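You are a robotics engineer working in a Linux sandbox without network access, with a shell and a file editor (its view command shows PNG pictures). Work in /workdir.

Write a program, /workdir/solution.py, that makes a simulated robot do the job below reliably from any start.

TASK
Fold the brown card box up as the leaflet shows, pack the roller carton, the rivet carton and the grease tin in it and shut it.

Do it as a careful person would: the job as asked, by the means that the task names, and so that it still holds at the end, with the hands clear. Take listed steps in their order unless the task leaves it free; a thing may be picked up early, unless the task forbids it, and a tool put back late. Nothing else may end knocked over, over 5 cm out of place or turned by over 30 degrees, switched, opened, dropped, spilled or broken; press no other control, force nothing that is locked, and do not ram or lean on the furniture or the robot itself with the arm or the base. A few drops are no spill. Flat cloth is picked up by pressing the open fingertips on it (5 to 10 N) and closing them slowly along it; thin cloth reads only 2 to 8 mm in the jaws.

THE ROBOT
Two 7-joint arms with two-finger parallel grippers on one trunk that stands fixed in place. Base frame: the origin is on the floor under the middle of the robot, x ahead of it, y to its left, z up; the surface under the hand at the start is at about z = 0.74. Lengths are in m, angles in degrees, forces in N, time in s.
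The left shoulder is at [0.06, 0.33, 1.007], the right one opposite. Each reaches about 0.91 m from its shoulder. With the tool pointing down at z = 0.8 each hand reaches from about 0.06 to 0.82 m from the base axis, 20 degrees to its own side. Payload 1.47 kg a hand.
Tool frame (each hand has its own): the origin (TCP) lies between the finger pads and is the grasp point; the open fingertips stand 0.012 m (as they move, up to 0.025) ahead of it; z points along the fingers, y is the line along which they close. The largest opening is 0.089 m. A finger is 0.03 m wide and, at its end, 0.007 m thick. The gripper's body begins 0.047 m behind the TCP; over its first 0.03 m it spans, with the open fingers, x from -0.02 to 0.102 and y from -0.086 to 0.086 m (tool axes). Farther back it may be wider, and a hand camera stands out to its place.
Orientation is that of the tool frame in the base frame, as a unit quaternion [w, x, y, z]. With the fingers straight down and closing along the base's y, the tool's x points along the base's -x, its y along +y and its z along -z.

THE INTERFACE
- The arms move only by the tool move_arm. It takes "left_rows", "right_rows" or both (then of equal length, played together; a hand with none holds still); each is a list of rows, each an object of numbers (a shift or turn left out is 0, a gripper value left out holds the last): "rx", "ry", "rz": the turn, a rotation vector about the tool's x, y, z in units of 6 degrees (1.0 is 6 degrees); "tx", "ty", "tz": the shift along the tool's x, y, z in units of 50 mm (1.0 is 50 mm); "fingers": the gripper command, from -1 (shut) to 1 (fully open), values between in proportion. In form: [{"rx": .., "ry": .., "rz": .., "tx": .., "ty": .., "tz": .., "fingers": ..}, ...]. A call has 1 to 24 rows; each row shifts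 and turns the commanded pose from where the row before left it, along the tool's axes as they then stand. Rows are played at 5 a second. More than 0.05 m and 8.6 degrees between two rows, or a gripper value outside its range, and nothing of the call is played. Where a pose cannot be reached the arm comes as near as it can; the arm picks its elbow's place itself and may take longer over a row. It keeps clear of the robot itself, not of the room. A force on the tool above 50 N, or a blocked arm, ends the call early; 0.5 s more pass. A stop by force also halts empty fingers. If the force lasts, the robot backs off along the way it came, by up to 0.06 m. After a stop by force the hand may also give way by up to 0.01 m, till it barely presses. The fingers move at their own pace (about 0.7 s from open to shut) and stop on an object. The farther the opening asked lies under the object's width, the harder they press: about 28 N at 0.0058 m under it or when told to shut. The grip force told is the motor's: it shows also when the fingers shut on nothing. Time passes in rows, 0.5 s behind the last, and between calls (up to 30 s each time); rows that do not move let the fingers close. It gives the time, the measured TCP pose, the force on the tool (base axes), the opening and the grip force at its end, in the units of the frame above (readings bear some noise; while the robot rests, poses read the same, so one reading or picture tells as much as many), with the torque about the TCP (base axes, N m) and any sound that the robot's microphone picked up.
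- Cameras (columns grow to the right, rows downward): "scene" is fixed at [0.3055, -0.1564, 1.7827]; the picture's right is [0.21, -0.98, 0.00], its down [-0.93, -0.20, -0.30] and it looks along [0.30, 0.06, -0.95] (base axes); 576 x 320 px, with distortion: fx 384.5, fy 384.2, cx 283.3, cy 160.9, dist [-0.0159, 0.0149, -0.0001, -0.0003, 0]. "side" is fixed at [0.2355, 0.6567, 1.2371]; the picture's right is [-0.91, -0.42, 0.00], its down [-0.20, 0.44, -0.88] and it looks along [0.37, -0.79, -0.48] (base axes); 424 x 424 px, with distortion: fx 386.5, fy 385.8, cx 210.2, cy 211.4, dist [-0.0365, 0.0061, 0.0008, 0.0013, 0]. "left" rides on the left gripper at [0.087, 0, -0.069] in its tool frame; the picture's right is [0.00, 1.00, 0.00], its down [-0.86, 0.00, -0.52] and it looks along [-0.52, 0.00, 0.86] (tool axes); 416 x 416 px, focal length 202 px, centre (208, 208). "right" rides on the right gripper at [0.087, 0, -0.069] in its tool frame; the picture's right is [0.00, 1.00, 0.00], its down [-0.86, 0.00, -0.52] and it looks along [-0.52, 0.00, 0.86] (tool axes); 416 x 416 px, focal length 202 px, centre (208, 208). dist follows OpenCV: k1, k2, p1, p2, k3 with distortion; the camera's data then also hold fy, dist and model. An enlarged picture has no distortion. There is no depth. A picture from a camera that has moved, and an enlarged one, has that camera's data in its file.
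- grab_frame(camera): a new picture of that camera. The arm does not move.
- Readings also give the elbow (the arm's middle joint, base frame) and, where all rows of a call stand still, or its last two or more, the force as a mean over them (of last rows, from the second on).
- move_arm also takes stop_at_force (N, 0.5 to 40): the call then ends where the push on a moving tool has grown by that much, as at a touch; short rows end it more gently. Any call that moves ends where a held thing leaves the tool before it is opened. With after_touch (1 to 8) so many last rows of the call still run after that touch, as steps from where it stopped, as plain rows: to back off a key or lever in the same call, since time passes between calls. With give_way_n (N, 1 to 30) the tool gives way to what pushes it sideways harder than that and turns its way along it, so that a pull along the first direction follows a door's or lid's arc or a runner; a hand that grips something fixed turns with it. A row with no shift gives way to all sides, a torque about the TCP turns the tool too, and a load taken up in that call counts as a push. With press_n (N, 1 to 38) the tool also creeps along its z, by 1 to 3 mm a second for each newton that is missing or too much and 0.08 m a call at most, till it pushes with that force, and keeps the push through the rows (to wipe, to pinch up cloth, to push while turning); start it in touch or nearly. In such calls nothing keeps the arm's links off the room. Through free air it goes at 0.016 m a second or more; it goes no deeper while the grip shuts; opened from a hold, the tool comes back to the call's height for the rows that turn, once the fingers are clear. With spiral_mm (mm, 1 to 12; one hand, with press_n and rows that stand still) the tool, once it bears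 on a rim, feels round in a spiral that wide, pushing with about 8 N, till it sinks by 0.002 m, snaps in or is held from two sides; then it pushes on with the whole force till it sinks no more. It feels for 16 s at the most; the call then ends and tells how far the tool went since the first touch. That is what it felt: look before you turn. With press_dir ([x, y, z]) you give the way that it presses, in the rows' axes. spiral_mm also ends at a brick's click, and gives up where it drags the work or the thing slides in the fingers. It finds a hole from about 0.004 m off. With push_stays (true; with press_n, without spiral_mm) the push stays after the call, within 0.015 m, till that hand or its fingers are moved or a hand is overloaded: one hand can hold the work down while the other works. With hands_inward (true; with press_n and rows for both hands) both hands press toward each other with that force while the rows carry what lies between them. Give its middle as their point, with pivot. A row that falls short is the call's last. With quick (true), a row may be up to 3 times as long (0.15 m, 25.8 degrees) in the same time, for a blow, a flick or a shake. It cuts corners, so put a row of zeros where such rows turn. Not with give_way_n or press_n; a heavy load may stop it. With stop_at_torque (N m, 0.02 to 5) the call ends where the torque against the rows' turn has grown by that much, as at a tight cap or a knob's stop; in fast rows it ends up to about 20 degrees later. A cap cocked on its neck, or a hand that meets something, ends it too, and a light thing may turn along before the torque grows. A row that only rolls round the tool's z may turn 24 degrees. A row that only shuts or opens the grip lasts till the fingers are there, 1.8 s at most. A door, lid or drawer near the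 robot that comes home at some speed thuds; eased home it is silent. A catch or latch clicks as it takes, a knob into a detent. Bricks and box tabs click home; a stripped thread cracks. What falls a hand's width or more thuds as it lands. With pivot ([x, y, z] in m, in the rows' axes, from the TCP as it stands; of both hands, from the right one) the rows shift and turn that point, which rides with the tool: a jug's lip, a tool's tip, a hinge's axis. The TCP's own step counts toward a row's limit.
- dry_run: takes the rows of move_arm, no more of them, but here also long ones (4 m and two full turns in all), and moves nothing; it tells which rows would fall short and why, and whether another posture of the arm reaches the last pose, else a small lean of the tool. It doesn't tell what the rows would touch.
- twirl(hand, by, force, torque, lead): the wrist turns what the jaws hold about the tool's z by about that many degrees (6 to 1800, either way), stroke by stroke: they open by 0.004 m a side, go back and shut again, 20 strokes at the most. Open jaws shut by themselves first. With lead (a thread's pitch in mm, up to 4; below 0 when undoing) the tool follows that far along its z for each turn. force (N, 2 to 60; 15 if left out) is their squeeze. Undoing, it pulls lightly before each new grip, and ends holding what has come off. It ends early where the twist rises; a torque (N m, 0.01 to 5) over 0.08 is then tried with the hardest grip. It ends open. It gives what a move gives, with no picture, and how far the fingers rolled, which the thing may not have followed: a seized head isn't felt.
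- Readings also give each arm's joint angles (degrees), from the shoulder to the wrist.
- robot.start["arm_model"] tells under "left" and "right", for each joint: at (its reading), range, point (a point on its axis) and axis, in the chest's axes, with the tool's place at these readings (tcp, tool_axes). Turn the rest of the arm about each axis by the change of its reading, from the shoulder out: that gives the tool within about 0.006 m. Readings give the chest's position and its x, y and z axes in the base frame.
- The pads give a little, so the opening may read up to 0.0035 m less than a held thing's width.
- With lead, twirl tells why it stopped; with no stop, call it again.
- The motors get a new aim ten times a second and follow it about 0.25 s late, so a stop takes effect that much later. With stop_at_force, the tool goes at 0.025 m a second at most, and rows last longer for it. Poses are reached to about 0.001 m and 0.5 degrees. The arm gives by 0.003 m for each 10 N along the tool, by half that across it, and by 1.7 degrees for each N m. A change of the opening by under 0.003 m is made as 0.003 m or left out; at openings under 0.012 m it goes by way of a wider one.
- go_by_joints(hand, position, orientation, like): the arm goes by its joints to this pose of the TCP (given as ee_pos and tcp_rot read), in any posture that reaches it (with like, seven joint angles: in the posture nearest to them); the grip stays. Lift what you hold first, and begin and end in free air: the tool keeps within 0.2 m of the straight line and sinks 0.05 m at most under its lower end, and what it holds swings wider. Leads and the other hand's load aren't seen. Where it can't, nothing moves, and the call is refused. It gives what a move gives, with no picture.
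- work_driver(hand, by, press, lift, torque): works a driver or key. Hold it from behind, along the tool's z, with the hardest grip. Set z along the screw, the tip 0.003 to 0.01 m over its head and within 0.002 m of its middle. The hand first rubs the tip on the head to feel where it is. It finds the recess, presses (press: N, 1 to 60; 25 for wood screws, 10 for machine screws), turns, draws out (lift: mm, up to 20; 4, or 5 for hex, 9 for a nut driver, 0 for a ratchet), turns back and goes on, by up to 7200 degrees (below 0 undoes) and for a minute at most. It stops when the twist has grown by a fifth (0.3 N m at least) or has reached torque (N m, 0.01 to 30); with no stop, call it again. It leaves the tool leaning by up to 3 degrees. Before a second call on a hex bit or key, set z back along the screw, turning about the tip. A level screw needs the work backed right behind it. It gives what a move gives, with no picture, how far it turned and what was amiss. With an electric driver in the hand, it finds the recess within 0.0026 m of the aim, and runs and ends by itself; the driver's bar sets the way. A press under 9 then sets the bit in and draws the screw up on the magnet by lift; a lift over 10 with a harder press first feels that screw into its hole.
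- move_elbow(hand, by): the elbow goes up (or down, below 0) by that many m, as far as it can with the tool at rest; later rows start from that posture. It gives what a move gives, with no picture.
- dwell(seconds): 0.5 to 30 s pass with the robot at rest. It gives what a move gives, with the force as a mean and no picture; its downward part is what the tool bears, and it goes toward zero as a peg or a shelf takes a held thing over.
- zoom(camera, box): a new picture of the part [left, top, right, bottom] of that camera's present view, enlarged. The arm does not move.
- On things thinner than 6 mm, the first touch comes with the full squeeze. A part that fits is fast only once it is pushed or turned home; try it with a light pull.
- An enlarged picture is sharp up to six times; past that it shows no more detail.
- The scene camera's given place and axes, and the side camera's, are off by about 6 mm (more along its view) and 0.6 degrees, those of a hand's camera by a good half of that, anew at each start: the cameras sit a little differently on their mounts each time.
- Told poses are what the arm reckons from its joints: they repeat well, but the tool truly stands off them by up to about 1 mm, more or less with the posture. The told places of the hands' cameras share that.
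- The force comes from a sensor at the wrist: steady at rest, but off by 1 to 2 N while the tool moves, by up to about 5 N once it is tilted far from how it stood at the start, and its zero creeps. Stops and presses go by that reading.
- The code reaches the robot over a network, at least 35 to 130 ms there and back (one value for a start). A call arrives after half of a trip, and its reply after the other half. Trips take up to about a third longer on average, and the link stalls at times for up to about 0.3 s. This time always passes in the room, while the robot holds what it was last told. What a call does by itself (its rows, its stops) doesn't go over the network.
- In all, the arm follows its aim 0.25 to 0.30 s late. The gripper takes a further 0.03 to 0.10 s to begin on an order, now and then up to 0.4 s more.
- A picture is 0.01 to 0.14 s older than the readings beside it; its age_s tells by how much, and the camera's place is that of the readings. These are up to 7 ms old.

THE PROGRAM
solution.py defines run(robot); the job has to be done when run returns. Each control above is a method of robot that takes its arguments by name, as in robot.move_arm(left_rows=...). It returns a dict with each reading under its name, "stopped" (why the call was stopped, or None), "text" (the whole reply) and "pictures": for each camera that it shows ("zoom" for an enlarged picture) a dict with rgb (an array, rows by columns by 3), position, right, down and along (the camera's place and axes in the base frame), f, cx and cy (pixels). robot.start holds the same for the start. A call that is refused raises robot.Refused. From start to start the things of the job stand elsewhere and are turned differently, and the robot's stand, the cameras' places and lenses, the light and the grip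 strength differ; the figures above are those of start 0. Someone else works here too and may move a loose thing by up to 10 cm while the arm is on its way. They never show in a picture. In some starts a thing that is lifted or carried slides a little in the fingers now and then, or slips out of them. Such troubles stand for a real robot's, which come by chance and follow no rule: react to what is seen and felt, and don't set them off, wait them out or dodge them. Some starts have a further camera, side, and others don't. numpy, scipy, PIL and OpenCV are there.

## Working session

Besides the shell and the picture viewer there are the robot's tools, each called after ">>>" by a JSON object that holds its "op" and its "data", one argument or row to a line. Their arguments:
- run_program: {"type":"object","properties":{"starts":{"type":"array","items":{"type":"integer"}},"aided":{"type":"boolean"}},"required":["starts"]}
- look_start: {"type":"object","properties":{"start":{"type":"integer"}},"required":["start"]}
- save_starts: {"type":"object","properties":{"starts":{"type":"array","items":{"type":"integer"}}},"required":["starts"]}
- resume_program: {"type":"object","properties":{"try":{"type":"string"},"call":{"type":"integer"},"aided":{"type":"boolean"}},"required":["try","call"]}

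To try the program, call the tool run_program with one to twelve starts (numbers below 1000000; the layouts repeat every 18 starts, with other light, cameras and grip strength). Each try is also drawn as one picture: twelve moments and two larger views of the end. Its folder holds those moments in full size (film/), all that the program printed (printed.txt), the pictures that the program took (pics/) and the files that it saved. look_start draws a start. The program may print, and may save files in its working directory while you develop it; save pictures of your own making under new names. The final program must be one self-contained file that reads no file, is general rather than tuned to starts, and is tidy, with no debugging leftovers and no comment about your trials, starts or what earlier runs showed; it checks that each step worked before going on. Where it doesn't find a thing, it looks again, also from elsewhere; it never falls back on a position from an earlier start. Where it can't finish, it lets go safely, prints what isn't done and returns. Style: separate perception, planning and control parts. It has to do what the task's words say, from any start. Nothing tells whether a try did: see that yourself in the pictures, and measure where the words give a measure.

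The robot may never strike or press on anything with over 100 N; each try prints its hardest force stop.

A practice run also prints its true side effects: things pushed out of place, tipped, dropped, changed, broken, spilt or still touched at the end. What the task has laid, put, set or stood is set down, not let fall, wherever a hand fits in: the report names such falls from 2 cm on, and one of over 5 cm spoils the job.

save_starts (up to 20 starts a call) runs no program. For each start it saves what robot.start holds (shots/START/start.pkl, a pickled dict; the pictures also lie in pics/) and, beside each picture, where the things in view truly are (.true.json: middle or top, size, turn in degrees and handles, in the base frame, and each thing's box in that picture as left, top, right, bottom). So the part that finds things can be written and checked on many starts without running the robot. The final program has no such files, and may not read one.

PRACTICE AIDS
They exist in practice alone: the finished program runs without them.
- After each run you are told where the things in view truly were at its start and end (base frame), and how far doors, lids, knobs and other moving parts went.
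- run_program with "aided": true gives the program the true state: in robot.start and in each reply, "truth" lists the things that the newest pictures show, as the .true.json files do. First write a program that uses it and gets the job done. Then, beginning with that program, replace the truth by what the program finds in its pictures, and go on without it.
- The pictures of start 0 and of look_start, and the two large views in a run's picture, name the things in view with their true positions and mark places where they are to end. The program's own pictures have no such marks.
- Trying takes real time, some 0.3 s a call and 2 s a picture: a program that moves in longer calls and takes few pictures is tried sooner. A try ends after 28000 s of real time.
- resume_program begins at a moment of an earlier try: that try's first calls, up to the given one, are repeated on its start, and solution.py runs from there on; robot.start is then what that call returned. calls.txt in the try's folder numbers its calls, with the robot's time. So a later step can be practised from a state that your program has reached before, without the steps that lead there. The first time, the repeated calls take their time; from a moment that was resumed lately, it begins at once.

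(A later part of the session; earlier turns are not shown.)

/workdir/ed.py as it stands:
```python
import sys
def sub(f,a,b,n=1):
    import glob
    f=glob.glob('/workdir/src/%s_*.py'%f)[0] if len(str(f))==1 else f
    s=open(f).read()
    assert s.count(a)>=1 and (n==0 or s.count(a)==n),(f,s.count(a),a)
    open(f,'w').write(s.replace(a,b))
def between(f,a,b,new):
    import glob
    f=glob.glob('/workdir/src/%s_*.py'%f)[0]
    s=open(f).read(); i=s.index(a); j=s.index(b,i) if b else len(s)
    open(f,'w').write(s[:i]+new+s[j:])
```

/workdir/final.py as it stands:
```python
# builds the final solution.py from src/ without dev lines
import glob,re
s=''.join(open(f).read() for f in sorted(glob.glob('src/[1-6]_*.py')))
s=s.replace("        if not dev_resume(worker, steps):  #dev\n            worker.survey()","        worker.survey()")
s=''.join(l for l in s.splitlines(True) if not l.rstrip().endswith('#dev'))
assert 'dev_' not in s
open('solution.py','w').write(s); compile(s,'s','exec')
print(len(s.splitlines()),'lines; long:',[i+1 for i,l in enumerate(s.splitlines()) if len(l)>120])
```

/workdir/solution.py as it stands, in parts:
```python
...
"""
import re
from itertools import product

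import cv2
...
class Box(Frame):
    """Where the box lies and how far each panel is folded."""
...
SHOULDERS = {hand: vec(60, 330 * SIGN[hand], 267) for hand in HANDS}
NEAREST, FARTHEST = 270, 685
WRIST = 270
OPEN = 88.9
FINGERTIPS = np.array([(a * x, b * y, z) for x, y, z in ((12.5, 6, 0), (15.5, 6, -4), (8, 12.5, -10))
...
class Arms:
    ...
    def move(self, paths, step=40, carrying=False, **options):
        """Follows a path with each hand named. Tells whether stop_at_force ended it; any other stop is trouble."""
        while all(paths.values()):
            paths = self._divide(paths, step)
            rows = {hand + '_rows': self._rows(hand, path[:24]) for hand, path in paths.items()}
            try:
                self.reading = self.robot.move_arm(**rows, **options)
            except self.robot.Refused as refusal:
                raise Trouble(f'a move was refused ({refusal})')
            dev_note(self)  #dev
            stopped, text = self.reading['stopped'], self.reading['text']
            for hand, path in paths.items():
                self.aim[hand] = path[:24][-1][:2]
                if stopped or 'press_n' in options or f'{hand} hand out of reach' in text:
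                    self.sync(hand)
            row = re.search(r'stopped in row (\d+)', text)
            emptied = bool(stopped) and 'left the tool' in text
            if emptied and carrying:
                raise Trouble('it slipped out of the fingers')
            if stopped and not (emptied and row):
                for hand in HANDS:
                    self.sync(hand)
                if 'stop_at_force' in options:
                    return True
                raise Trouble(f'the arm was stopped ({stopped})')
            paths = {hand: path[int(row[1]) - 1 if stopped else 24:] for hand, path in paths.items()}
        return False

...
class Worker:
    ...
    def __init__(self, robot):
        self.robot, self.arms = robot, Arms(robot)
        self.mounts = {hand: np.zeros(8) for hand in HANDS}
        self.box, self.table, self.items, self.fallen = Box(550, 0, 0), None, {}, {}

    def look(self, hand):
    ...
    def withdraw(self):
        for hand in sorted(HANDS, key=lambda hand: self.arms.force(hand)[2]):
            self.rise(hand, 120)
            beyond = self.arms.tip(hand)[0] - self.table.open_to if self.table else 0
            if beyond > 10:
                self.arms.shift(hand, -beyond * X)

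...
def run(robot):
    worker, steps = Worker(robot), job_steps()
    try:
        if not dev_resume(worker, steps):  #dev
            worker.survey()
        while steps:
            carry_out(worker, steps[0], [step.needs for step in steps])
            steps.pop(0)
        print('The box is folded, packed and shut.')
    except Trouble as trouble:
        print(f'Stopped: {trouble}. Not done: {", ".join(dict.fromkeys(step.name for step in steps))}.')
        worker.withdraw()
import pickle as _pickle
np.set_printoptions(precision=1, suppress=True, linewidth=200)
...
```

```bash
cd /workdir && python3 - <<'E'
from ed import *
sub(4,'''            if emptied and carrying:
''','''            if carrying and (emptied or min(map(self.width, paths)) < 25):
''')
sub(5,'''        self.box, self.table, self.items, self.fallen = Box(550, 0, 0), None, {}, {}
''','''        self.box, self.table, self.items, self.fallen = Box(MID_REACH, 0, 0), None, {}, {}
''')
sub(3,'''NEAREST, FARTHEST = 270, 685
''','''NEAREST, FARTHEST = 270, 685
MID_REACH = SHOULDERS['left'][0] + (NEAREST + FARTHEST) / 2
''')
sub(1,'''import re
from itertools''','''import re
from contextlib import suppress
from itertools''')
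sub(6,'''        worker.withdraw()
''','''        with suppress(Trouble):
            worker.withdraw()
''')
E
python3 final.py; cp solution.py old/final062.py; cp -r src old/src062; tail -45 solution.py
```

```text
1682 lines; long: []
        self.swing(worker, 120, 128, 136, 144, 152, 159, step=8)
        guide((101, 35), (101, 60), (77, 60), step=6)
        self.swing(worker, 163, 166, 169, step=4)
        guide((110, 62), (170, 110), step=12)


# ---------------------------------------------------------------------------------------------------------------------
# The job
# ---------------------------------------------------------------------------------------------------------------------

def job_steps():
    """The leaflet's steps. Those of packing come twice, so that all items are checked once the last one is in."""
    packing = [Pack(item) for item in ITEMS]
    return [Side('far', 1), Side('near', -1), Ears('front', 'left'), Ears('back', 'right'),
            WallTop(), FrontCrease(), FrontWall(), Wing('far', 1), Wing('near', -1), Flap(),
            *packing, *packing, BackCrease(), Shut()]


def carry_out(worker, step, coming):
    """Works on the step till the pictures show it done."""
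    for _ in range(ATTEMPTS):
        if step.done(worker):
            return
        try:
            worker.make_room(coming)
            step.do(worker)
        except Trouble as trouble:
            print(f'{step.name}: {trouble}')
        worker.watch([worker.box.having(step.result)], step.result, **step.lookout)
    if not step.done(worker):
        raise Trouble(f'{ATTEMPTS} attempts failed')


def run(robot):
    worker, steps = Worker(robot), job_steps()
    try:
        worker.survey()
        while steps:
            carry_out(worker, steps[0], [step.needs for step in steps])
            steps.pop(0)
        print('The box is folded, packed and shut.')
    except Trouble as trouble:
        print(f'Stopped: {trouble}. Not done: {", ".join(dict.fromkeys(step.name for step in steps))}.')
        with suppress(Trouble):
            worker.withdraw()
```

>>> {"op": "run_program", "data": {
  "starts": [221,222,223,224,225,226,227,228,229,230,231,232]
}}

```text
start 221: the program ran to its end; ended at 987 s after 564 calls; force stops 0; side effects: none; picture: runs/062_start221/film.png
truly, at the start (base frame, m): brown card box middle [0.597, 0.117, 0.741], turned -174.0 degrees; roller carton middle [0.753, 0.33, 0.75], turned -77.0 degrees; brown card box inside top [0.598, 0.116, 0.743], turned -174.0 degrees; rivet carton middle [0.657, 0.366, 0.748], turned -15.0 degrees; grease tin middle [0.74, -0.352, 0.748], turned -153.0 degrees; brown card box right back ear middle [0.498, -0.012, 0.741], turned to 0.0 degrees (shut 90.0, open 0.0); brown card box right lid wing middle [0.52, -0.127, 0.741], turned to 0.0 degrees (shut 90.0, open 0.0); brown card box right front ear middle [0.473, 0.222, 0.741], turned to -0.0 degrees (shut 90.0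, open 0.0); brown card box right side middle [0.485, 0.105, 0.741], turned to 0.0 degrees (shut 90.0, open 0.0); brown card box wall top middle [0.582, 0.265, 0.741], turned to -0.0 degrees (shut 90.0, open 0.0); brown card box front wall middle [0.585, 0.235, 0.741], turned to -0.0 degrees (shut 90.0, open 0.0); brown card box inner wall middle [0.579, 0.294, 0.741], turned to -0.0 degrees (shut 90.0, open 0.0); brown card box back wall middle [0.61, 0.0, 0.741], turned to -0.0 degrees (shut 90.0, open 0.0); brown card box lid middle [0.622, -0.113, 0.741], turned to 0.0 degrees (shut 90.0, open 0.0); brown card box lid flap middle [0.634, -0.22, 0.741], turned to 0.0 degrees (shut 90.0, open 0.0)
truly, at the end (base frame, m): brown card box middle [0.533, 0.01, 0.741], turned 180.0 degrees; roller carton middle [0.51, -0.027, 0.753], turned -1.0 degrees; brown card box inside top [0.533, 0.009, 0.743], turned 180.0 degrees; rivet carton middle [0.5, 0.042, 0.751], turned -1.0 degrees; grease tin middle [0.575, 0.029, 0.751], turned -153.0 degrees; brown card box wall top middle [0.534, 0.099, 0.795], turned to 85.7 degrees (shut 90.0, open 0.0); brown card box lid flap middle [0.534, 0.091, 0.774], turned to 87.7 degrees (shut 90.0, open 0.0); brown card box front wall middle [0.534, 0.102, 0.768], turned to 89.5 degrees (shut 90.0, open 0.0); brown card box inner wall middle [0.534, 0.095, 0.769], turned to 93.5 degrees (shut 90.0, open 0.0); brown card box lid middle [0.533, 0.003, 0.795], turned to 92.0 degrees (shut 90.0, open 0.0); brown card box left front ear middle [0.591, 0.098, 0.768], turned to 89.6 degrees (shut 90.0, open 0.0); brown card box right front ear middle [0.477, 0.099, 0.768], turned to 89.6 degrees (shut 90.0, open 0.0); brown card box left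 lid wing middle [0.612, 0.006, 0.775], turned to 98.5 degrees (shut 90.0, open 0.0); brown card box right lid wing middle [0.453, 0.007, 0.774], turned to 96.4 degrees (shut 90.0, open 0.0); brown card box back wall middle [0.533, -0.082, 0.768], turned to 87.6 degrees (shut 90.0, open 0.0); brown card box right side middle [0.447, 0.011, 0.768], turned to 89.9 degrees (shut 90.0, open 0.0)
truly, parts that move: brown card box right back ear turns from 90 (shut) to 0 (open) degrees: 0 at the start, -40.9 to 151.1 on the way, 88.1 at the end; brown card box right lid wing turns from 90 (shut) to 0 (open) degrees: 0 at the start, -0.2 to 161.1 on the way, 96.4 at the end; brown card box right front ear turns from 90 (shut) to 0 (open) degrees: -0 at the start, -40.9 to 149.9 on the way, 89.6 at the end; brown card box right side turns from 90 (shut) to 0 (open) degrees: 0 at the start, -0.5 to 149.9 on the way, 89.9 at the end; brown card box wall top turns from 90 (shut) to 0 (open) degrees: -0 at the start, -0 to 151.3 on the way, 85.7 at the end; brown card box front wall turns from 90 (shut) to 0 (open) degrees: -0 at the start, -0.1 to 89.8 on the way, 89.5 at the end; brown card box inner wall turns from 90 (shut) to 0 (open) degrees: -0 at the start, -1.1 to 104.6 on the way, 93.5 at the end; brown card box back wall turns from 90 (shut) to 0 (open) degrees: -0 at the start, -0.2 to 90.5 on the way, 87.6 at the end
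The box is folded, packed and shut.

start 222: the program ran to its end; ended at 1048 s after 610 calls; force stops 0; side effects: none; picture: runs/062_start222/film.png
truly, at the start (base frame, m): brown card box middle [0.522, 0.143, 0.741], turned 160.0 degrees; roller carton middle [0.455, 0.441, 0.75], turned -111.0 degrees; brown card box inside top [0.522, 0.141, 0.743], turned 160.0 degrees; rivet carton middle [0.564, 0.414, 0.748], turned -178.0 degrees; grease tin middle [0.668, -0.229, 0.748], turned -26.0 degrees; brown card box right front ear middle [0.456, 0.292, 0.741], turned to -0.0 degrees (shut 90.0, open 0.0); brown card box right side middle [0.416, 0.181, 0.741], turned to -0.0 degrees (shut 90.0, open 0.0); brown card box front wall middle [0.562, 0.254, 0.741], turned to -0.0 degrees (shut 90.0, open 0.0); brown card box wall top middle [0.572, 0.282, 0.741], turned to -0.0 degrees (shut 90.0, open 0.0); brown card box inner wall middle [0.582, 0.31, 0.741], turned to -0.0 degrees (shut 90.0, open 0.0); brown card box back wall middle [0.482, 0.032, 0.741], turned to -0.0 degrees (shut 90.0, open 0.0); brown card box lid middle [0.444, -0.075, 0.741], turned to 0.0 degrees (shut 90.0, open 0.0); brown card box right back ear middle [0.376, 0.071, 0.741], turned to 0.0 degrees (shut 90.0, open 0.0); brown card box right lid wing middle [0.346, -0.043, 0.741], turned to 0.0 degrees (shut 90.0, open 0.0); brown card box left back ear middle [0.589, -0.006, 0.741], turned to 0.0 degrees (shut 90.0, open 0.0); brown card box left lid wing middle [0.539, -0.113, 0.741], turned to 0.0 degrees (shut 90.0, open 0.0)
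truly, at the end (base frame, m): brown card box middle [0.487, 0.103, 0.741], turned 179.0 degrees; roller carton middle [0.461, 0.065, 0.753], turned 180.0 degrees; brown card box inside top [0.487, 0.101, 0.743], turned 179.0 degrees; rivet carton middle [0.453, 0.136, 0.751], turned 179.0 degrees; grease tin middle [0.527, 0.123, 0.751], turned -26.0 degrees; brown card box wall top middle [0.488, 0.191, 0.795], turned to 84.7 degrees (shut 90.0, open 0.0); brown card box lid flap middle [0.488, 0.183, 0.773], turned to 87.6 degrees (shut 90.0, open 0.0); brown card box front wall middle [0.488, 0.194, 0.768], turned to 89.5 degrees (shut 90.0, open 0.0); brown card box inner wall middle [0.488, 0.187, 0.769], turned to 94.5 degrees (shut 90.0, open 0.0); brown card box lid middle [0.487, 0.096, 0.795], turned to 92.1 degrees (shut 90.0, open 0.0); brown card box right front ear middle [0.431, 0.192, 0.768], turned to 89.6 degrees (shut 90.0, open 0.0); brown card box left front ear middle [0.546, 0.19, 0.768], turned to 89.6 degrees (shut 90.0, open 0.0); brown card box right lid wing middle [0.407, 0.1, 0.774], turned to 95.3 degrees (shut 90.0, open 0.0); brown card box left lid wing middle [0.566, 0.098, 0.774], turned to 97.2 degrees (shut 90.0, open 0.0); brown card box right side middle [0.4, 0.104, 0.768], turned to 89.5 degrees (shut 90.0, open 0.0); brown card box left side middle [0.574, 0.101, 0.768], turned to 89.5 degrees (shut 90.0, open 0.0)
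truly, parts that move: brown card box right front ear turns from 90 (shut) to 0 (open) degrees: -0 at the start, -27.9 to 152.1 on the way, 89.6 at the end; brown card box right side turns from 90 (shut) to 0 (open) degrees: -0 at the start, -0 to 146.8 on the way, 89.5 at the end; brown card box front wall turns from 90 (shut) to 0 (open) degrees: -0 at the start, -0.1 to 90 on the way, 89.5 at the end; brown card box wall top turns from 90 (shut) to 0 (open) degrees: -0 at the start, -0 to 153.8 on the way, 84.7 at the end; brown card box inner wall turns from 90 (shut) to 0 (open) degrees: -0 at the start, -1 to 104.2 on the way, 94.5 at the end; brown card box back wall turns from 90 (shut) to 0 (open) degrees: -0 at the start, -0.1 to 16.1 on the way, 16.1 at the end; brown card box lid turns from 90 (shut) to 0 (open) degrees: 0 at the start, -0.7 to 92.1 on the way, 92.1 at the end; brown card box right back ear turns from 90 (shut) to 0 (open) degrees: 0 at the start, -27.9 to 153.1 on the way, 89.6 at the end
pack the rivet carton: it slipped out of the fingers
The box is folded, packed and shut.

start 223: the program ran to its end; ended at 1023 s after 602 calls; force stops 0; side effects: none; picture: runs/062_start223/film.png
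truly, at the start (base frame, m): brown card box middle [0.548, -0.013, 0.741], turned 169.0 degrees; roller carton middle [0.545, 0.273, 0.75], turned 78.0 degrees; brown card box inside top [0.548, -0.015, 0.743], turned 169.0 degrees; rivet carton middle [0.694, 0.266, 0.748], turned -127.0 degrees; grease tin middle [0.457, -0.44, 0.748], turned 136.0 degrees; leaflet middle [0.784, -0.075, 0.887], turned -90.0 degrees; brown card box left back ear middle [0.637, -0.15, 0.741], turned to 0.0 degrees (shut 90.0, open 0.0); brown card box left lid wing middle [0.605, -0.263, 0.741], turned to 0.0 degrees (shut 90.0, open 0.0); brown card box back wall middle [0.526, -0.129, 0.741], turned to -0.0 degrees (shut 90.0, open 0.0); brown card box lid middle [0.505, -0.24, 0.741], turned to 0.0 degrees (shut 90.0, open 0.0); brown card box left side middle [0.659, -0.035, 0.741], turned to 0.0 degrees (shut 90.0, open 0.0); brown card box lid flap middle [0.484, -0.347, 0.741], turned to 0.0 degrees (shut 90.0, open 0.0); brown card box right lid wing middle [0.403, -0.224, 0.741], turned to 0.0 degrees (shut 90.0, open 0.0); brown card box right back ear middle [0.415, -0.107, 0.741], turned to 0.0 degrees (shut 90.0, open 0.0); brown card box right front ear middle [0.459, 0.124, 0.741], turned to -0.0 degrees (shut 90.0, open 0.0); brown card box right side middle [0.437, 0.008, 0.741], turned to 0.0 degrees (shut 90.0, open 0.0)
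truly, at the end (base frame, m): brown card box middle [0.491, -0.014, 0.741], turned 178.0 degrees; roller carton middle [0.466, -0.053, 0.753], turned -2.0 degrees; brown card box inside top [0.491, -0.015, 0.743], turned 178.0 degrees; rivet carton middle [0.461, 0.016, 0.751], turned 179.0 degrees; grease tin middle [0.532, -0.001, 0.751], turned 175.0 degrees; brown card box wall top middle [0.494, 0.075, 0.795], turned to 85.4 degrees (shut 90.0, open 0.0); brown card box lid flap middle [0.493, 0.067, 0.771], turned to 87.1 degrees (shut 90.0, open 0.0); brown card box front wall middle [0.494, 0.078, 0.768], turned to 89.5 degrees (shut 90.0, open 0.0); brown card box inner wall middle [0.493, 0.071, 0.769], turned to 93.8 degrees (shut 90.0, open 0.0); brown card box right front ear middle [0.436, 0.077, 0.768], turned to 89.6 degrees (shut 90.0, open 0.0); brown card box lid middle [0.491, -0.021, 0.794], turned to 92.7 degrees (shut 90.0, open 0.0); brown card box left front ear middle [0.551, 0.073, 0.768], turned to 89.6 degrees (shut 90.0, open 0.0); brown card box right lid wing middle [0.411, -0.015, 0.773], turned to 96.2 degrees (shut 90.0, open 0.0); brown card box left lid wing middle [0.57, -0.02, 0.773], turned to 97.6 degrees (shut 90.0, open 0.0); brown card box right side middle [0.404, -0.011, 0.768], turned to 89.7 degrees (shut 90.0, open 0.0); brown card box back wall middle [0.488, -0.106, 0.768], turned to 87.7 degrees (shut 90.0, open 0.0)
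truly, parts that move: brown card box left back ear turns from 90 (shut) to 0 (open) degrees: 0 at the start, -37.1 to 151.9 on the way, 88.4 at the end; brown card box left lid wing turns from 90 (shut) to 0 (open) degrees: 0 at the start, 0 to 162.9 on the way, 97.6 at the end; brown card box back wall turns from 90 (shut) to 0 (open) degrees: -0 at the start, -0.1 to 87.7 on the way, 87.7 at the end; brown card box lid turns from 90 (shut) to 0 (open) degrees: 0 at the start, -0.7 to 92.7 on the way, 92.7 at the end; brown card box left side turns from 90 (shut) to 0 (open) degrees: 0 at the start, 0 to 149.1 on the way, 89.8 at the end; brown card box lid flap turns from 90 (shut) to 0 (open) degrees: 0 at the start, 0 to 131.3 on the way, 87.1 at the end; brown card box right lid wing turns from 90 (shut) to 0 (open) degrees: 0 at the start, -0.1 to 160.6 on the way, 96.2 at the end; brown card box right back ear turns from 90 (shut) to 0 (open) degrees: 0 at the start, -29.1 to 153.8 on the way, 89.9 at the end
pack the grease tin: the grease tin has been moved
The box is folded, packed and shut.

start 224: the program ran to its end; ended at 1008 s after 584 calls; force stops 0; side effects: none; picture: runs/062_start224/film.png
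truly, at the start (base frame, m): brown card box middle [0.499, 0.029, 0.741], turned 164.0 degrees; roller carton middle [0.412, 0.326, 0.75], turned -139.0 degrees; brown card box inside top [0.499, 0.027, 0.743], turned 164.0 degrees; rivet carton middle [0.61, 0.319, 0.748], turned 41.0 degrees; grease tin middle [0.568, -0.367, 0.748], turned -119.0 degrees; brown card box lid middle [0.436, -0.194, 0.741], turned to 0.0 degrees (shut 90.0, open 0.0); brown card box back wall middle [0.467, -0.085, 0.741], turned to -0.0 degrees (shut 90.0, open 0.0); brown card box left lid wing middle [0.534, -0.225, 0.741], turned to 0.0 degrees (shut 90.0, open 0.0); brown card box left back ear middle [0.576, -0.115, 0.741], turned to 0.0 degrees (shut 90.0, open 0.0); brown card box right lid wing middle [0.336, -0.169, 0.741], turned to 0.0 degrees (shut 90.0, open 0.0); brown card box right back ear middle [0.358, -0.054, 0.741], turned to 0.0 degrees (shut 90.0, open 0.0); brown card box right front ear middle [0.422, 0.172, 0.741], turned to -0.0 degrees (shut 90.0, open 0.0); brown card box lid flap middle [0.407, -0.298, 0.741], turned to 0.0 degrees (shut 90.0, open 0.0); leaflet middle [0.734, -0.025, 0.887], turned -90.0 degrees; brown card box wall top middle [0.539, 0.171, 0.741], turned to -0.0 degrees (shut 90.0, open 0.0); brown card box left side middle [0.608, -0.002, 0.741], turned to 0.0 degrees (shut 90.0, open 0.0)
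truly, at the end (base frame, m): brown card box middle [0.495, 0.061, 0.741], turned -179.0 degrees; roller carton middle [0.47, 0.023, 0.753], turned -179.0 degrees; brown card box inside top [0.495, 0.06, 0.743], turned -179.0 degrees; rivet carton middle [0.461, 0.093, 0.751], turned 2.0 degrees; grease tin middle [0.538, 0.083, 0.751], turned -117.0 degrees; brown card box wall top middle [0.493, 0.15, 0.795], turned to 83.9 degrees (shut 90.0, open 0.0); brown card box lid flap middle [0.493, 0.142, 0.774], turned to 87.7 degrees (shut 90.0, open 0.0); brown card box front wall middle [0.493, 0.153, 0.768], turned to 89.5 degrees (shut 90.0, open 0.0); brown card box inner wall middle [0.493, 0.146, 0.769], turned to 95.3 degrees (shut 90.0, open 0.0); brown card box lid middle [0.495, 0.054, 0.795], turned to 91.9 degrees (shut 90.0, open 0.0); brown card box left front ear middle [0.55, 0.151, 0.768], turned to 89.6 degrees (shut 90.0, open 0.0); brown card box right front ear middle [0.436, 0.149, 0.768], turned to 89.6 degrees (shut 90.0, open 0.0); brown card box left lid wing middle [0.574, 0.059, 0.775], turned to 97.1 degrees (shut 90.0, open 0.0); brown card box right lid wing middle [0.415, 0.056, 0.774], turned to 94.9 degrees (shut 90.0, open 0.0); brown card box left side middle [0.581, 0.063, 0.768], turned to 89.8 degrees (shut 90.0, open 0.0); brown card box back wall middle [0.497, -0.031, 0.768], turned to 87.6 degrees (shut 90.0, open 0.0)
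truly, parts that move: brown card box lid turns from 90 (shut) to 0 (open) degrees: 0 at the start, -0.7 to 91.9 on the way, 91.9 at the end; brown card box back wall turns from 90 (shut) to 0 (open) degrees: -0 at the start, -0.1 to 90.5 on the way, 87.6 at the end; brown card box left lid wing turns from 90 (shut) to 0 (open) degrees: 0 at the start, 0 to 162.3 on the way, 97.1 at the end; brown card box left back ear turns from 90 (shut) to 0 (open) degrees: 0 at the start, -37 to 152.6 on the way, 88.9 at the end; brown card box right lid wing turns from 90 (shut) to 0 (open) degrees: 0 at the start, 0 to 158.5 on the way, 94.9 at the end; brown card box right back ear turns from 90 (shut) to 0 (open) degrees: 0 at the start, -28.2 to 152.5 on the way, 88.9 at the end; brown card box right front ear turns from 90 (shut) to 0 (open) degrees: -0 at the start, -28.2 to 153.1 on the way, 89.6 at the end; brown card box lid flap turns from 90 (shut) to 0 (open) degrees: 0 at the start, 0 to 132.9 on the way, 87.7 at the end
The box is folded, packed and shut.

start 225: the program ran to its end; ended at 1072 s after 615 calls; force stops 0; side effects: none; picture: runs/062_start225/film.png
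truly, at the start (base frame, m): brown card box middle [0.555, -0.036, 0.741], turned -173.0 degrees; roller carton middle [0.453, 0.207, 0.75], turned 165.0 degrees; brown card box inside top [0.555, -0.038, 0.743], turned -173.0 degrees; rivet carton middle [0.666, 0.211, 0.748], turned 99.0 degrees; grease tin middle [0.504, -0.498, 0.748], turned 68.0 degrees; brown card box right lid wing middle [0.483, -0.282, 0.741], turned to 0.0 degrees (shut 90.0, open 0.0); brown card box right back ear middle [0.458, -0.167, 0.741], turned to 0.0 degrees (shut 90.0, open 0.0); brown card box lid middle [0.584, -0.265, 0.741], turned to 0.0 degrees (shut 90.0, open 0.0); brown card box back wall middle [0.57, -0.153, 0.741], turned to -0.0 degrees (shut 90.0, open 0.0); brown card box right front ear middle [0.428, 0.066, 0.741], turned to -0.0 degrees (shut 90.0, open 0.0); brown card box inner wall middle [0.533, 0.14, 0.741], turned to -0.0 degrees (shut 90.0, open 0.0); brown card box wall top middle [0.536, 0.111, 0.741], turned to -0.0 degrees (shut 90.0, open 0.0); brown card box front wall middle [0.54, 0.081, 0.741], turned to -0.0 degrees (shut 90.0, open 0.0); brown card box right side middle [0.443, -0.05, 0.741], turned to 0.0 degrees (shut 90.0, open 0.0); brown card box lid flap middle [0.598, -0.373, 0.741], turned to 0.0 degrees (shut 90.0, open 0.0); brown card box left lid wing middle [0.687, -0.256, 0.741], turned to 0.0 degrees (shut 90.0, open 0.0)
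truly, at the end (base frame, m): brown card box middle [0.538, 0.009, 0.741], turned -179.0 degrees; roller carton middle [0.513, -0.03, 0.753], turned -180.0 degrees; brown card box inside top [0.538, 0.008, 0.743], turned -179.0 degrees; rivet carton middle [0.505, 0.041, 0.751], turned -180.0 degrees; grease tin middle [0.578, 0.025, 0.751], turned 68.0 degrees; brown card box wall top middle [0.537, 0.098, 0.795], turned to 85.9 degrees (shut 90.0, open 0.0); brown card box lid flap middle [0.537, 0.09, 0.771], turned to 87.1 degrees (shut 90.0, open 0.0); brown card box front wall middle [0.537, 0.101, 0.768], turned to 89.5 degrees (shut 90.0, open 0.0); brown card box inner wall middle [0.537, 0.094, 0.769], turned to 93.3 degrees (shut 90.0, open 0.0); brown card box lid middle [0.538, 0.002, 0.794], turned to 92.6 degrees (shut 90.0, open 0.0); brown card box left front ear middle [0.594, 0.098, 0.768], turned to 89.6 degrees (shut 90.0, open 0.0); brown card box right front ear middle [0.479, 0.097, 0.768], turned to 89.6 degrees (shut 90.0, open 0.0); brown card box left lid wing middle [0.617, 0.006, 0.773], turned to 98.5 degrees (shut 90.0, open 0.0); brown card box right lid wing middle [0.458, 0.005, 0.773], turned to 95.5 degrees (shut 90.0, open 0.0); brown card box left side middle [0.624, 0.01, 0.768], turned to 89.9 degrees (shut 90.0, open 0.0); brown card box back wall middle [0.539, -0.083, 0.768], turned to 87.7 degrees (shut 90.0, open 0.0)
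truly, parts that move: brown card box right lid wing turns from 90 (shut) to 0 (open) degrees: 0 at the start, 0 to 160 on the way, 95.5 at the end; brown card box right back ear turns from 90 (shut) to 0 (open) degrees: 0 at the start, -27.9 to 152.6 on the way, 88.9 at the end; brown card box lid turns from 90 (shut) to 0 (open) degrees: 0 at the start, -0.8 to 92.6 on the way, 92.6 at the end; brown card box back wall turns from 90 (shut) to 0 (open) degrees: -0 at the start, -0.3 to 90.5 on the way, 87.7 at the end; brown card box right front ear turns from 90 (shut) to 0 (open) degrees: -0 at the start, -28 to 151.8 on the way, 89.6 at the end; brown card box inner wall turns from 90 (shut) to 0 (open) degrees: -0 at the start, -1.1 to 108.7 on the way, 93.3 at the end; brown card box wall top turns from 90 (shut) to 0 (open) degrees: -0 at the start, -0 to 153.3 on the way, 85.9 at the end; brown card box front wall turns from 90 (shut) to 0 (open) degrees: -0 at the start, -0.1 to 90 on the way, 89.5 at the end
fold the far side: it slipped out of the fingers
The box is folded, packed and shut.

start 226: the program ran to its end; ended at 1016 s after 602 calls; force stops 0; side effects: none; picture: runs/062_start226/film.png
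truly, at the start (base frame, m): brown card box middle [0.452, -0.034, 0.741], turned 164.0 degrees; roller carton middle [0.384, 0.213, 0.75], turned -84.0 degrees; brown card box inside top [0.452, -0.036, 0.743], turned 164.0 degrees; rivet carton middle [0.545, 0.234, 0.748], turned 106.0 degrees; grease tin middle [0.493, -0.431, 0.748], turned -161.0 degrees; brown card box inner wall middle [0.501, 0.136, 0.741], turned to -0.0 degrees (shut 90.0, open 0.0); brown card box wall top middle [0.493, 0.108, 0.741], turned to -0.0 degrees (shut 90.0, open 0.0); brown card box front wall middle [0.485, 0.079, 0.741], turned to -0.0 degrees (shut 90.0, open 0.0); brown card box right front ear middle [0.376, 0.11, 0.741], turned to -0.0 degrees (shut 90.0, open 0.0); brown card box back wall middle [0.42, -0.148, 0.741], turned to -0.0 degrees (shut 90.0, open 0.0); brown card box left front ear middle [0.593, 0.048, 0.741], turned to -0.0 degrees (shut 90.0, open 0.0); brown card box left back ear middle [0.529, -0.179, 0.741], turned to 0.0 degrees (shut 90.0, open 0.0); brown card box lid middle [0.389, -0.257, 0.741], turned to -0.0 degrees (shut 90.0, open 0.0); brown card box right back ear middle [0.311, -0.116, 0.741], turned to 0.0 degrees (shut 90.0, open 0.0); brown card box left lid wing middle [0.487, -0.288, 0.741], turned to 0.0 degrees (shut 90.0, open 0.0); brown card box right lid wing middle [0.289, -0.232, 0.741], turned to 0.0 degrees (shut 90.0, open 0.0)
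truly, at the end (base frame, m): brown card box middle [0.491, -0.003, 0.741], turned -179.0 degrees; roller carton middle [0.468, -0.041, 0.753], turned 1.0 degrees; brown card box inside top [0.491, -0.005, 0.743], turned -179.0 degrees; rivet carton middle [0.459, 0.029, 0.751], turned -179.0 degrees; grease tin middle [0.53, 0.012, 0.751], turned -160.0 degrees; brown card box wall top middle [0.49, 0.085, 0.795], turned to 86.5 degrees (shut 90.0, open 0.0); brown card box lid flap middle [0.49, 0.077, 0.771], turned to 87.0 degrees (shut 90.0, open 0.0); brown card box front wall middle [0.49, 0.088, 0.768], turned to 89.5 degrees (shut 90.0, open 0.0); brown card box inner wall middle [0.49, 0.081, 0.769], turned to 92.7 degrees (shut 90.0, open 0.0); brown card box left front ear middle [0.547, 0.086, 0.768], turned to 89.6 degrees (shut 90.0, open 0.0); brown card box lid middle [0.491, -0.01, 0.794], turned to 92.7 degrees (shut 90.0, open 0.0); brown card box right front ear middle [0.432, 0.084, 0.768], turned to 89.6 degrees (shut 90.0, open 0.0); brown card box left lid wing middle [0.571, -0.006, 0.773], turned to 97.7 degrees (shut 90.0, open 0.0); brown card box right lid wing middle [0.411, -0.009, 0.773], turned to 94.7 degrees (shut 90.0, open 0.0); brown card box left side middle [0.578, -0.002, 0.768], turned to 89.5 degrees (shut 90.0, open 0.0); brown card box back wall middle [0.493, -0.096, 0.768], turned to 87.7 degrees (shut 90.0, open 0.0)
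truly, parts that move: brown card box inner wall turns from 90 (shut) to 0 (open) degrees: -0 at the start, -1 to 107.8 on the way, 92.7 at the end; brown card box wall top turns from 90 (shut) to 0 (open) degrees: -0 at the start, -0 to 153.4 on the way, 86.5 at the end; brown card box front wall turns from 90 (shut) to 0 (open) degrees: -0 at the start, -0.1 to 90 on the way, 89.5 at the end; brown card box right front ear turns from 90 (shut) to 0 (open) degrees: -0 at the start, -43.1 to 152.3 on the way, 89.6 at the end; brown card box back wall turns from 90 (shut) to 0 (open) degrees: -0 at the start, -0.2 to 87.7 on the way, 87.7 at the end; brown card box left front ear turns from 90 (shut) to 0 (open) degrees: -0 at the start, -29.2 to 152.1 on the way, 89.6 at the end; brown card box left back ear turns from 90 (shut) to 0 (open) degrees: 0 at the start, -29.1 to 153.1 on the way, 89.5 at the end; brown card box lid turns from 90 (shut) to 0 (open) degrees: -0 at the start, -0.9 to 92.7 on the way, 92.7 at the end
The box is folded, packed and shut.

start 227: the program ran to its end; ended at 1063 s after 600 calls; force stops 0; side effects: none; picture: runs/062_start227/film.png
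truly, at the start (base frame, m): brown card box middle [0.639, -0.128, 0.741], turned -177.0 degrees; roller carton middle [0.747, 0.167, 0.75], turned -139.0 degrees; brown card box inside top [0.639, -0.129, 0.743], turned -177.0 degrees; rivet carton middle [0.563, 0.147, 0.748], turned -126.0 degrees; grease tin middle [0.581, -0.559, 0.748], turned 15.0 degrees; brown card box right back ear middle [0.531, -0.251, 0.741], turned to 0.0 degrees (shut 90.0, open 0.0); brown card box right lid wing middle [0.547, -0.367, 0.741], turned to 0.0 degrees (shut 90.0, open 0.0); brown card box right side middle [0.526, -0.133, 0.741], turned to 0.0 degrees (shut 90.0, open 0.0); brown card box lid middle [0.65, -0.359, 0.741], turned to 0.0 degrees (shut 90.0, open 0.0); brown card box back wall middle [0.644, -0.246, 0.741], turned to -0.0 degrees (shut 90.0, open 0.0); brown card box right front ear middle [0.52, -0.016, 0.741], turned to -0.0 degrees (shut 90.0, open 0.0); brown card box lid flap middle [0.655, -0.467, 0.741], turned to 0.0 degrees (shut 90.0, open 0.0); brown card box inner wall middle [0.63, 0.05, 0.741], turned to -0.0 degrees (shut 90.0, open 0.0); brown card box wall top middle [0.632, 0.02, 0.741], turned to -0.0 degrees (shut 90.0, open 0.0); brown card box front wall middle [0.633, -0.01, 0.741], turned to -0.0 degrees (shut 90.0, open 0.0)
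truly, at the end (base frame, m): brown card box middle [0.583, -0.015, 0.741], turned -178.0 degrees; roller carton middle [0.56, -0.054, 0.753], turned -179.0 degrees; brown card box inside top [0.583, -0.017, 0.743], turned -178.0 degrees; rivet carton middle [0.55, 0.017, 0.751], turned -178.0 degrees; grease tin middle [0.623, 0.0, 0.751], turned 16.0 degrees; brown card box wall top middle [0.581, 0.073, 0.795], turned to 83.1 degrees (shut 90.0, open 0.0); brown card box lid flap middle [0.581, 0.065, 0.772], turned to 87.2 degrees (shut 90.0, open 0.0); brown card box front wall middle [0.58, 0.077, 0.768], turned to 89.5 degrees (shut 90.0, open 0.0); brown card box inner wall middle [0.581, 0.069, 0.769], turned to 96.1 degrees (shut 90.0, open 0.0); brown card box left front ear middle [0.638, 0.075, 0.768], turned to 89.6 degrees (shut 90.0, open 0.0); brown card box lid middle [0.584, -0.022, 0.794], turned to 92.6 degrees (shut 90.0, open 0.0); brown card box right front ear middle [0.523, 0.071, 0.768], turned to 89.6 degrees (shut 90.0, open 0.0); brown card box left lid wing middle [0.663, -0.016, 0.774], turned to 98.2 degrees (shut 90.0, open 0.0); brown card box right lid wing middle [0.504, -0.021, 0.773], turned to 96.0 degrees (shut 90.0, open 0.0); brown card box left side middle [0.67, -0.012, 0.768], turned to 89.5 degrees (shut 90.0, open 0.0); brown card box back wall middle [0.586, -0.108, 0.768], turned to 87.7 degrees (shut 90.0, open 0.0)
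truly, parts that move: brown card box right back ear turns from 90 (shut) to 0 (open) degrees: 0 at the start, -38.7 to 150.9 on the way, 87.7 at the end; brown card box right lid wing turns from 90 (shut) to 0 (open) degrees: 0 at the start, -5.2 to 160.9 on the way, 96 at the end; brown card box right side turns from 90 (shut) to 0 (open) degrees: 0 at the start, -4.2 to 149.3 on the way, 89.9 at the end; brown card box lid turns from 90 (shut) to 0 (open) degrees: 0 at the start, -0.7 to 92.6 on the way, 92.6 at the end; brown card box back wall turns from 90 (shut) to 0 (open) degrees: -0 at the start, -0.3 to 90.5 on the way, 87.7 at the end; brown card box right front ear turns from 90 (shut) to 0 (open) degrees: -0 at the start, -38.7 to 149.7 on the way, 89.6 at the end; brown card box lid flap turns from 90 (shut) to 0 (open) degrees: 0 at the start, 0 to 132.4 on the way, 87.2 at the end; brown card box inner wall turns from 90 (shut) to 0 (open) degrees: -0 at the start, -1 to 104.6 on the way, 96.1 at the end
The box is folded, packed and shut.

start 228: the program ran to its end; ended at 926 s after 541 calls; force stops 0; side effects: none; picture: runs/062_start228/film.png
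truly, at the start (base frame, m): brown card box middle [0.614, -0.085, 0.741], turned 179.0 degrees; roller carton middle [0.6, 0.165, 0.75], turned -119.0 degrees; brown card box inside top [0.614, -0.087, 0.743], turned 179.0 degrees; rivet carton middle [0.769, 0.136, 0.748], turned 139.0 degrees; grease tin middle [0.505, -0.524, 0.748], turned -43.0 degrees; brown card box right back ear middle [0.499, -0.2, 0.741], turned to 0.0 degrees (shut 90.0, open 0.0); brown card box right lid wing middle [0.506, -0.318, 0.741], turned to 0.0 degrees (shut 90.0, open 0.0); brown card box back wall middle [0.612, -0.203, 0.741], turned to -0.0 degrees (shut 90.0, open 0.0); brown card box lid middle [0.609, -0.316, 0.741], turned to 0.0 degrees (shut 90.0, open 0.0); brown card box right side middle [0.501, -0.083, 0.741], turned to 0.0 degrees (shut 90.0, open 0.0); brown card box right front ear middle [0.504, 0.035, 0.741], turned to -0.0 degrees (shut 90.0, open 0.0); brown card box inner wall middle [0.618, 0.092, 0.741], turned to -0.0 degrees (shut 90.0, open 0.0); brown card box wall top middle [0.618, 0.063, 0.741], turned to -0.0 degrees (shut 90.0, open 0.0); brown card box lid flap middle [0.607, -0.425, 0.741], turned to 0.0 degrees (shut 90.0, open 0.0); brown card box front wall middle [0.617, 0.033, 0.741], turned to -0.0 degrees (shut 90.0, open 0.0); brown card box left back ear middle [0.725, -0.205, 0.741], turned to 0.0 degrees (shut 90.0, open 0.0)
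truly, at the end (base frame, m): brown card box middle [0.585, 0.06, 0.741], turned -180.0 degrees; roller carton middle [0.56, 0.023, 0.753], turned 180.0 degrees; brown card box inside top [0.585, 0.058, 0.743], turned -180.0 degrees; rivet carton middle [0.552, 0.093, 0.751], turned -179.0 degrees; grease tin middle [0.505, -0.524, 0.748], turned -43.0 degrees; brown card box wall top middle [0.585, 0.148, 0.795], turned to 84.1 degrees (shut 90.0, open 0.0); brown card box front wall middle [0.585, 0.152, 0.768], turned to 89.5 degrees (shut 90.0, open 0.0); brown card box inner wall middle [0.585, 0.145, 0.769], turned to 95.1 degrees (shut 90.0, open 0.0); brown card box left front ear middle [0.642, 0.148, 0.768], turned to 89.6 degrees (shut 90.0, open 0.0); brown card box right front ear middle [0.527, 0.148, 0.768], turned to 89.6 degrees (shut 90.0, open 0.0); brown card box lid flap middle [0.586, -0.262, 0.763], turned to 77.8 degrees (shut 90.0, open 0.0); brown card box left lid wing middle [0.665, -0.175, 0.762], turned to 98.0 degrees (shut 90.0, open 0.0); brown card box right lid wing middle [0.506, -0.175, 0.762], turned to 96.0 degrees (shut 90.0, open 0.0); brown card box lid middle [0.585, -0.171, 0.741], turned to -0.0 degrees (shut 90.0, open 0.0); brown card box left side middle [0.671, 0.06, 0.768], turned to 89.8 degrees (shut 90.0, open 0.0); brown card box right side middle [0.498, 0.06, 0.768], turned to 89.8 degrees (shut 90.0, open 0.0)
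truly, parts that move: brown card box right back ear turns from 90 (shut) to 0 (open) degrees: 0 at the start, -36.8 to 151.7 on the way, 88.3 at the end; brown card box right lid wing turns from 90 (shut) to 0 (open) degrees: 0 at the start, 0 to 161.6 on the way, 96 at the end; brown card box back wall turns from 90 (shut) to 0 (open) degrees: -0 at the start, -0.2 to 0.5 on the way, 0 at the end; brown card box lid turns from 90 (shut) to 0 (open) degrees: 0 at the start, -0.2 to 0.1 on the way, -0 at the end; brown card box right side turns from 90 (shut) to 0 (open) degrees: 0 at the start, -0.1 to 148.9 on the way, 89.8 at the end; brown card box right front ear turns from 90 (shut) to 0 (open) degrees: -0 at the start, -36.9 to 152.5 on the way, 89.6 at the end; brown card box inner wall turns from 90 (shut) to 0 (open) degrees: -0 at the start, -1 to 103.3 on the way, 95.1 at the end; brown card box wall top turns from 90 (shut) to 0 (open) degrees: -0 at the start, -0 to 152 on the way, 84.1 at the end
pack the grease tin: there is no room in the box for the grease tin
pack the grease tin: there is no room in the box for the grease tin
pack the grease tin: there is no room in the box for the grease tin
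pack the grease tin: there is no room in the box for the grease tin
pack the grease tin: there is no room in the box for the grease tin
pack the grease tin: there is no room in the box for the grease tin
pack the grease tin: there is no room in the box for the grease tin
pack the grease tin: there is no room in the box for the grease tin
Stopped: 8 attempts failed. Not done: pack the grease tin, pack the roller carton, pack the rivet carton, crease the back wall, shut the lid.

start 229: the program ran to its end; ended at 1212 s after 700 calls; force stops 0; side effects: none; picture: runs/062_start229/film.png
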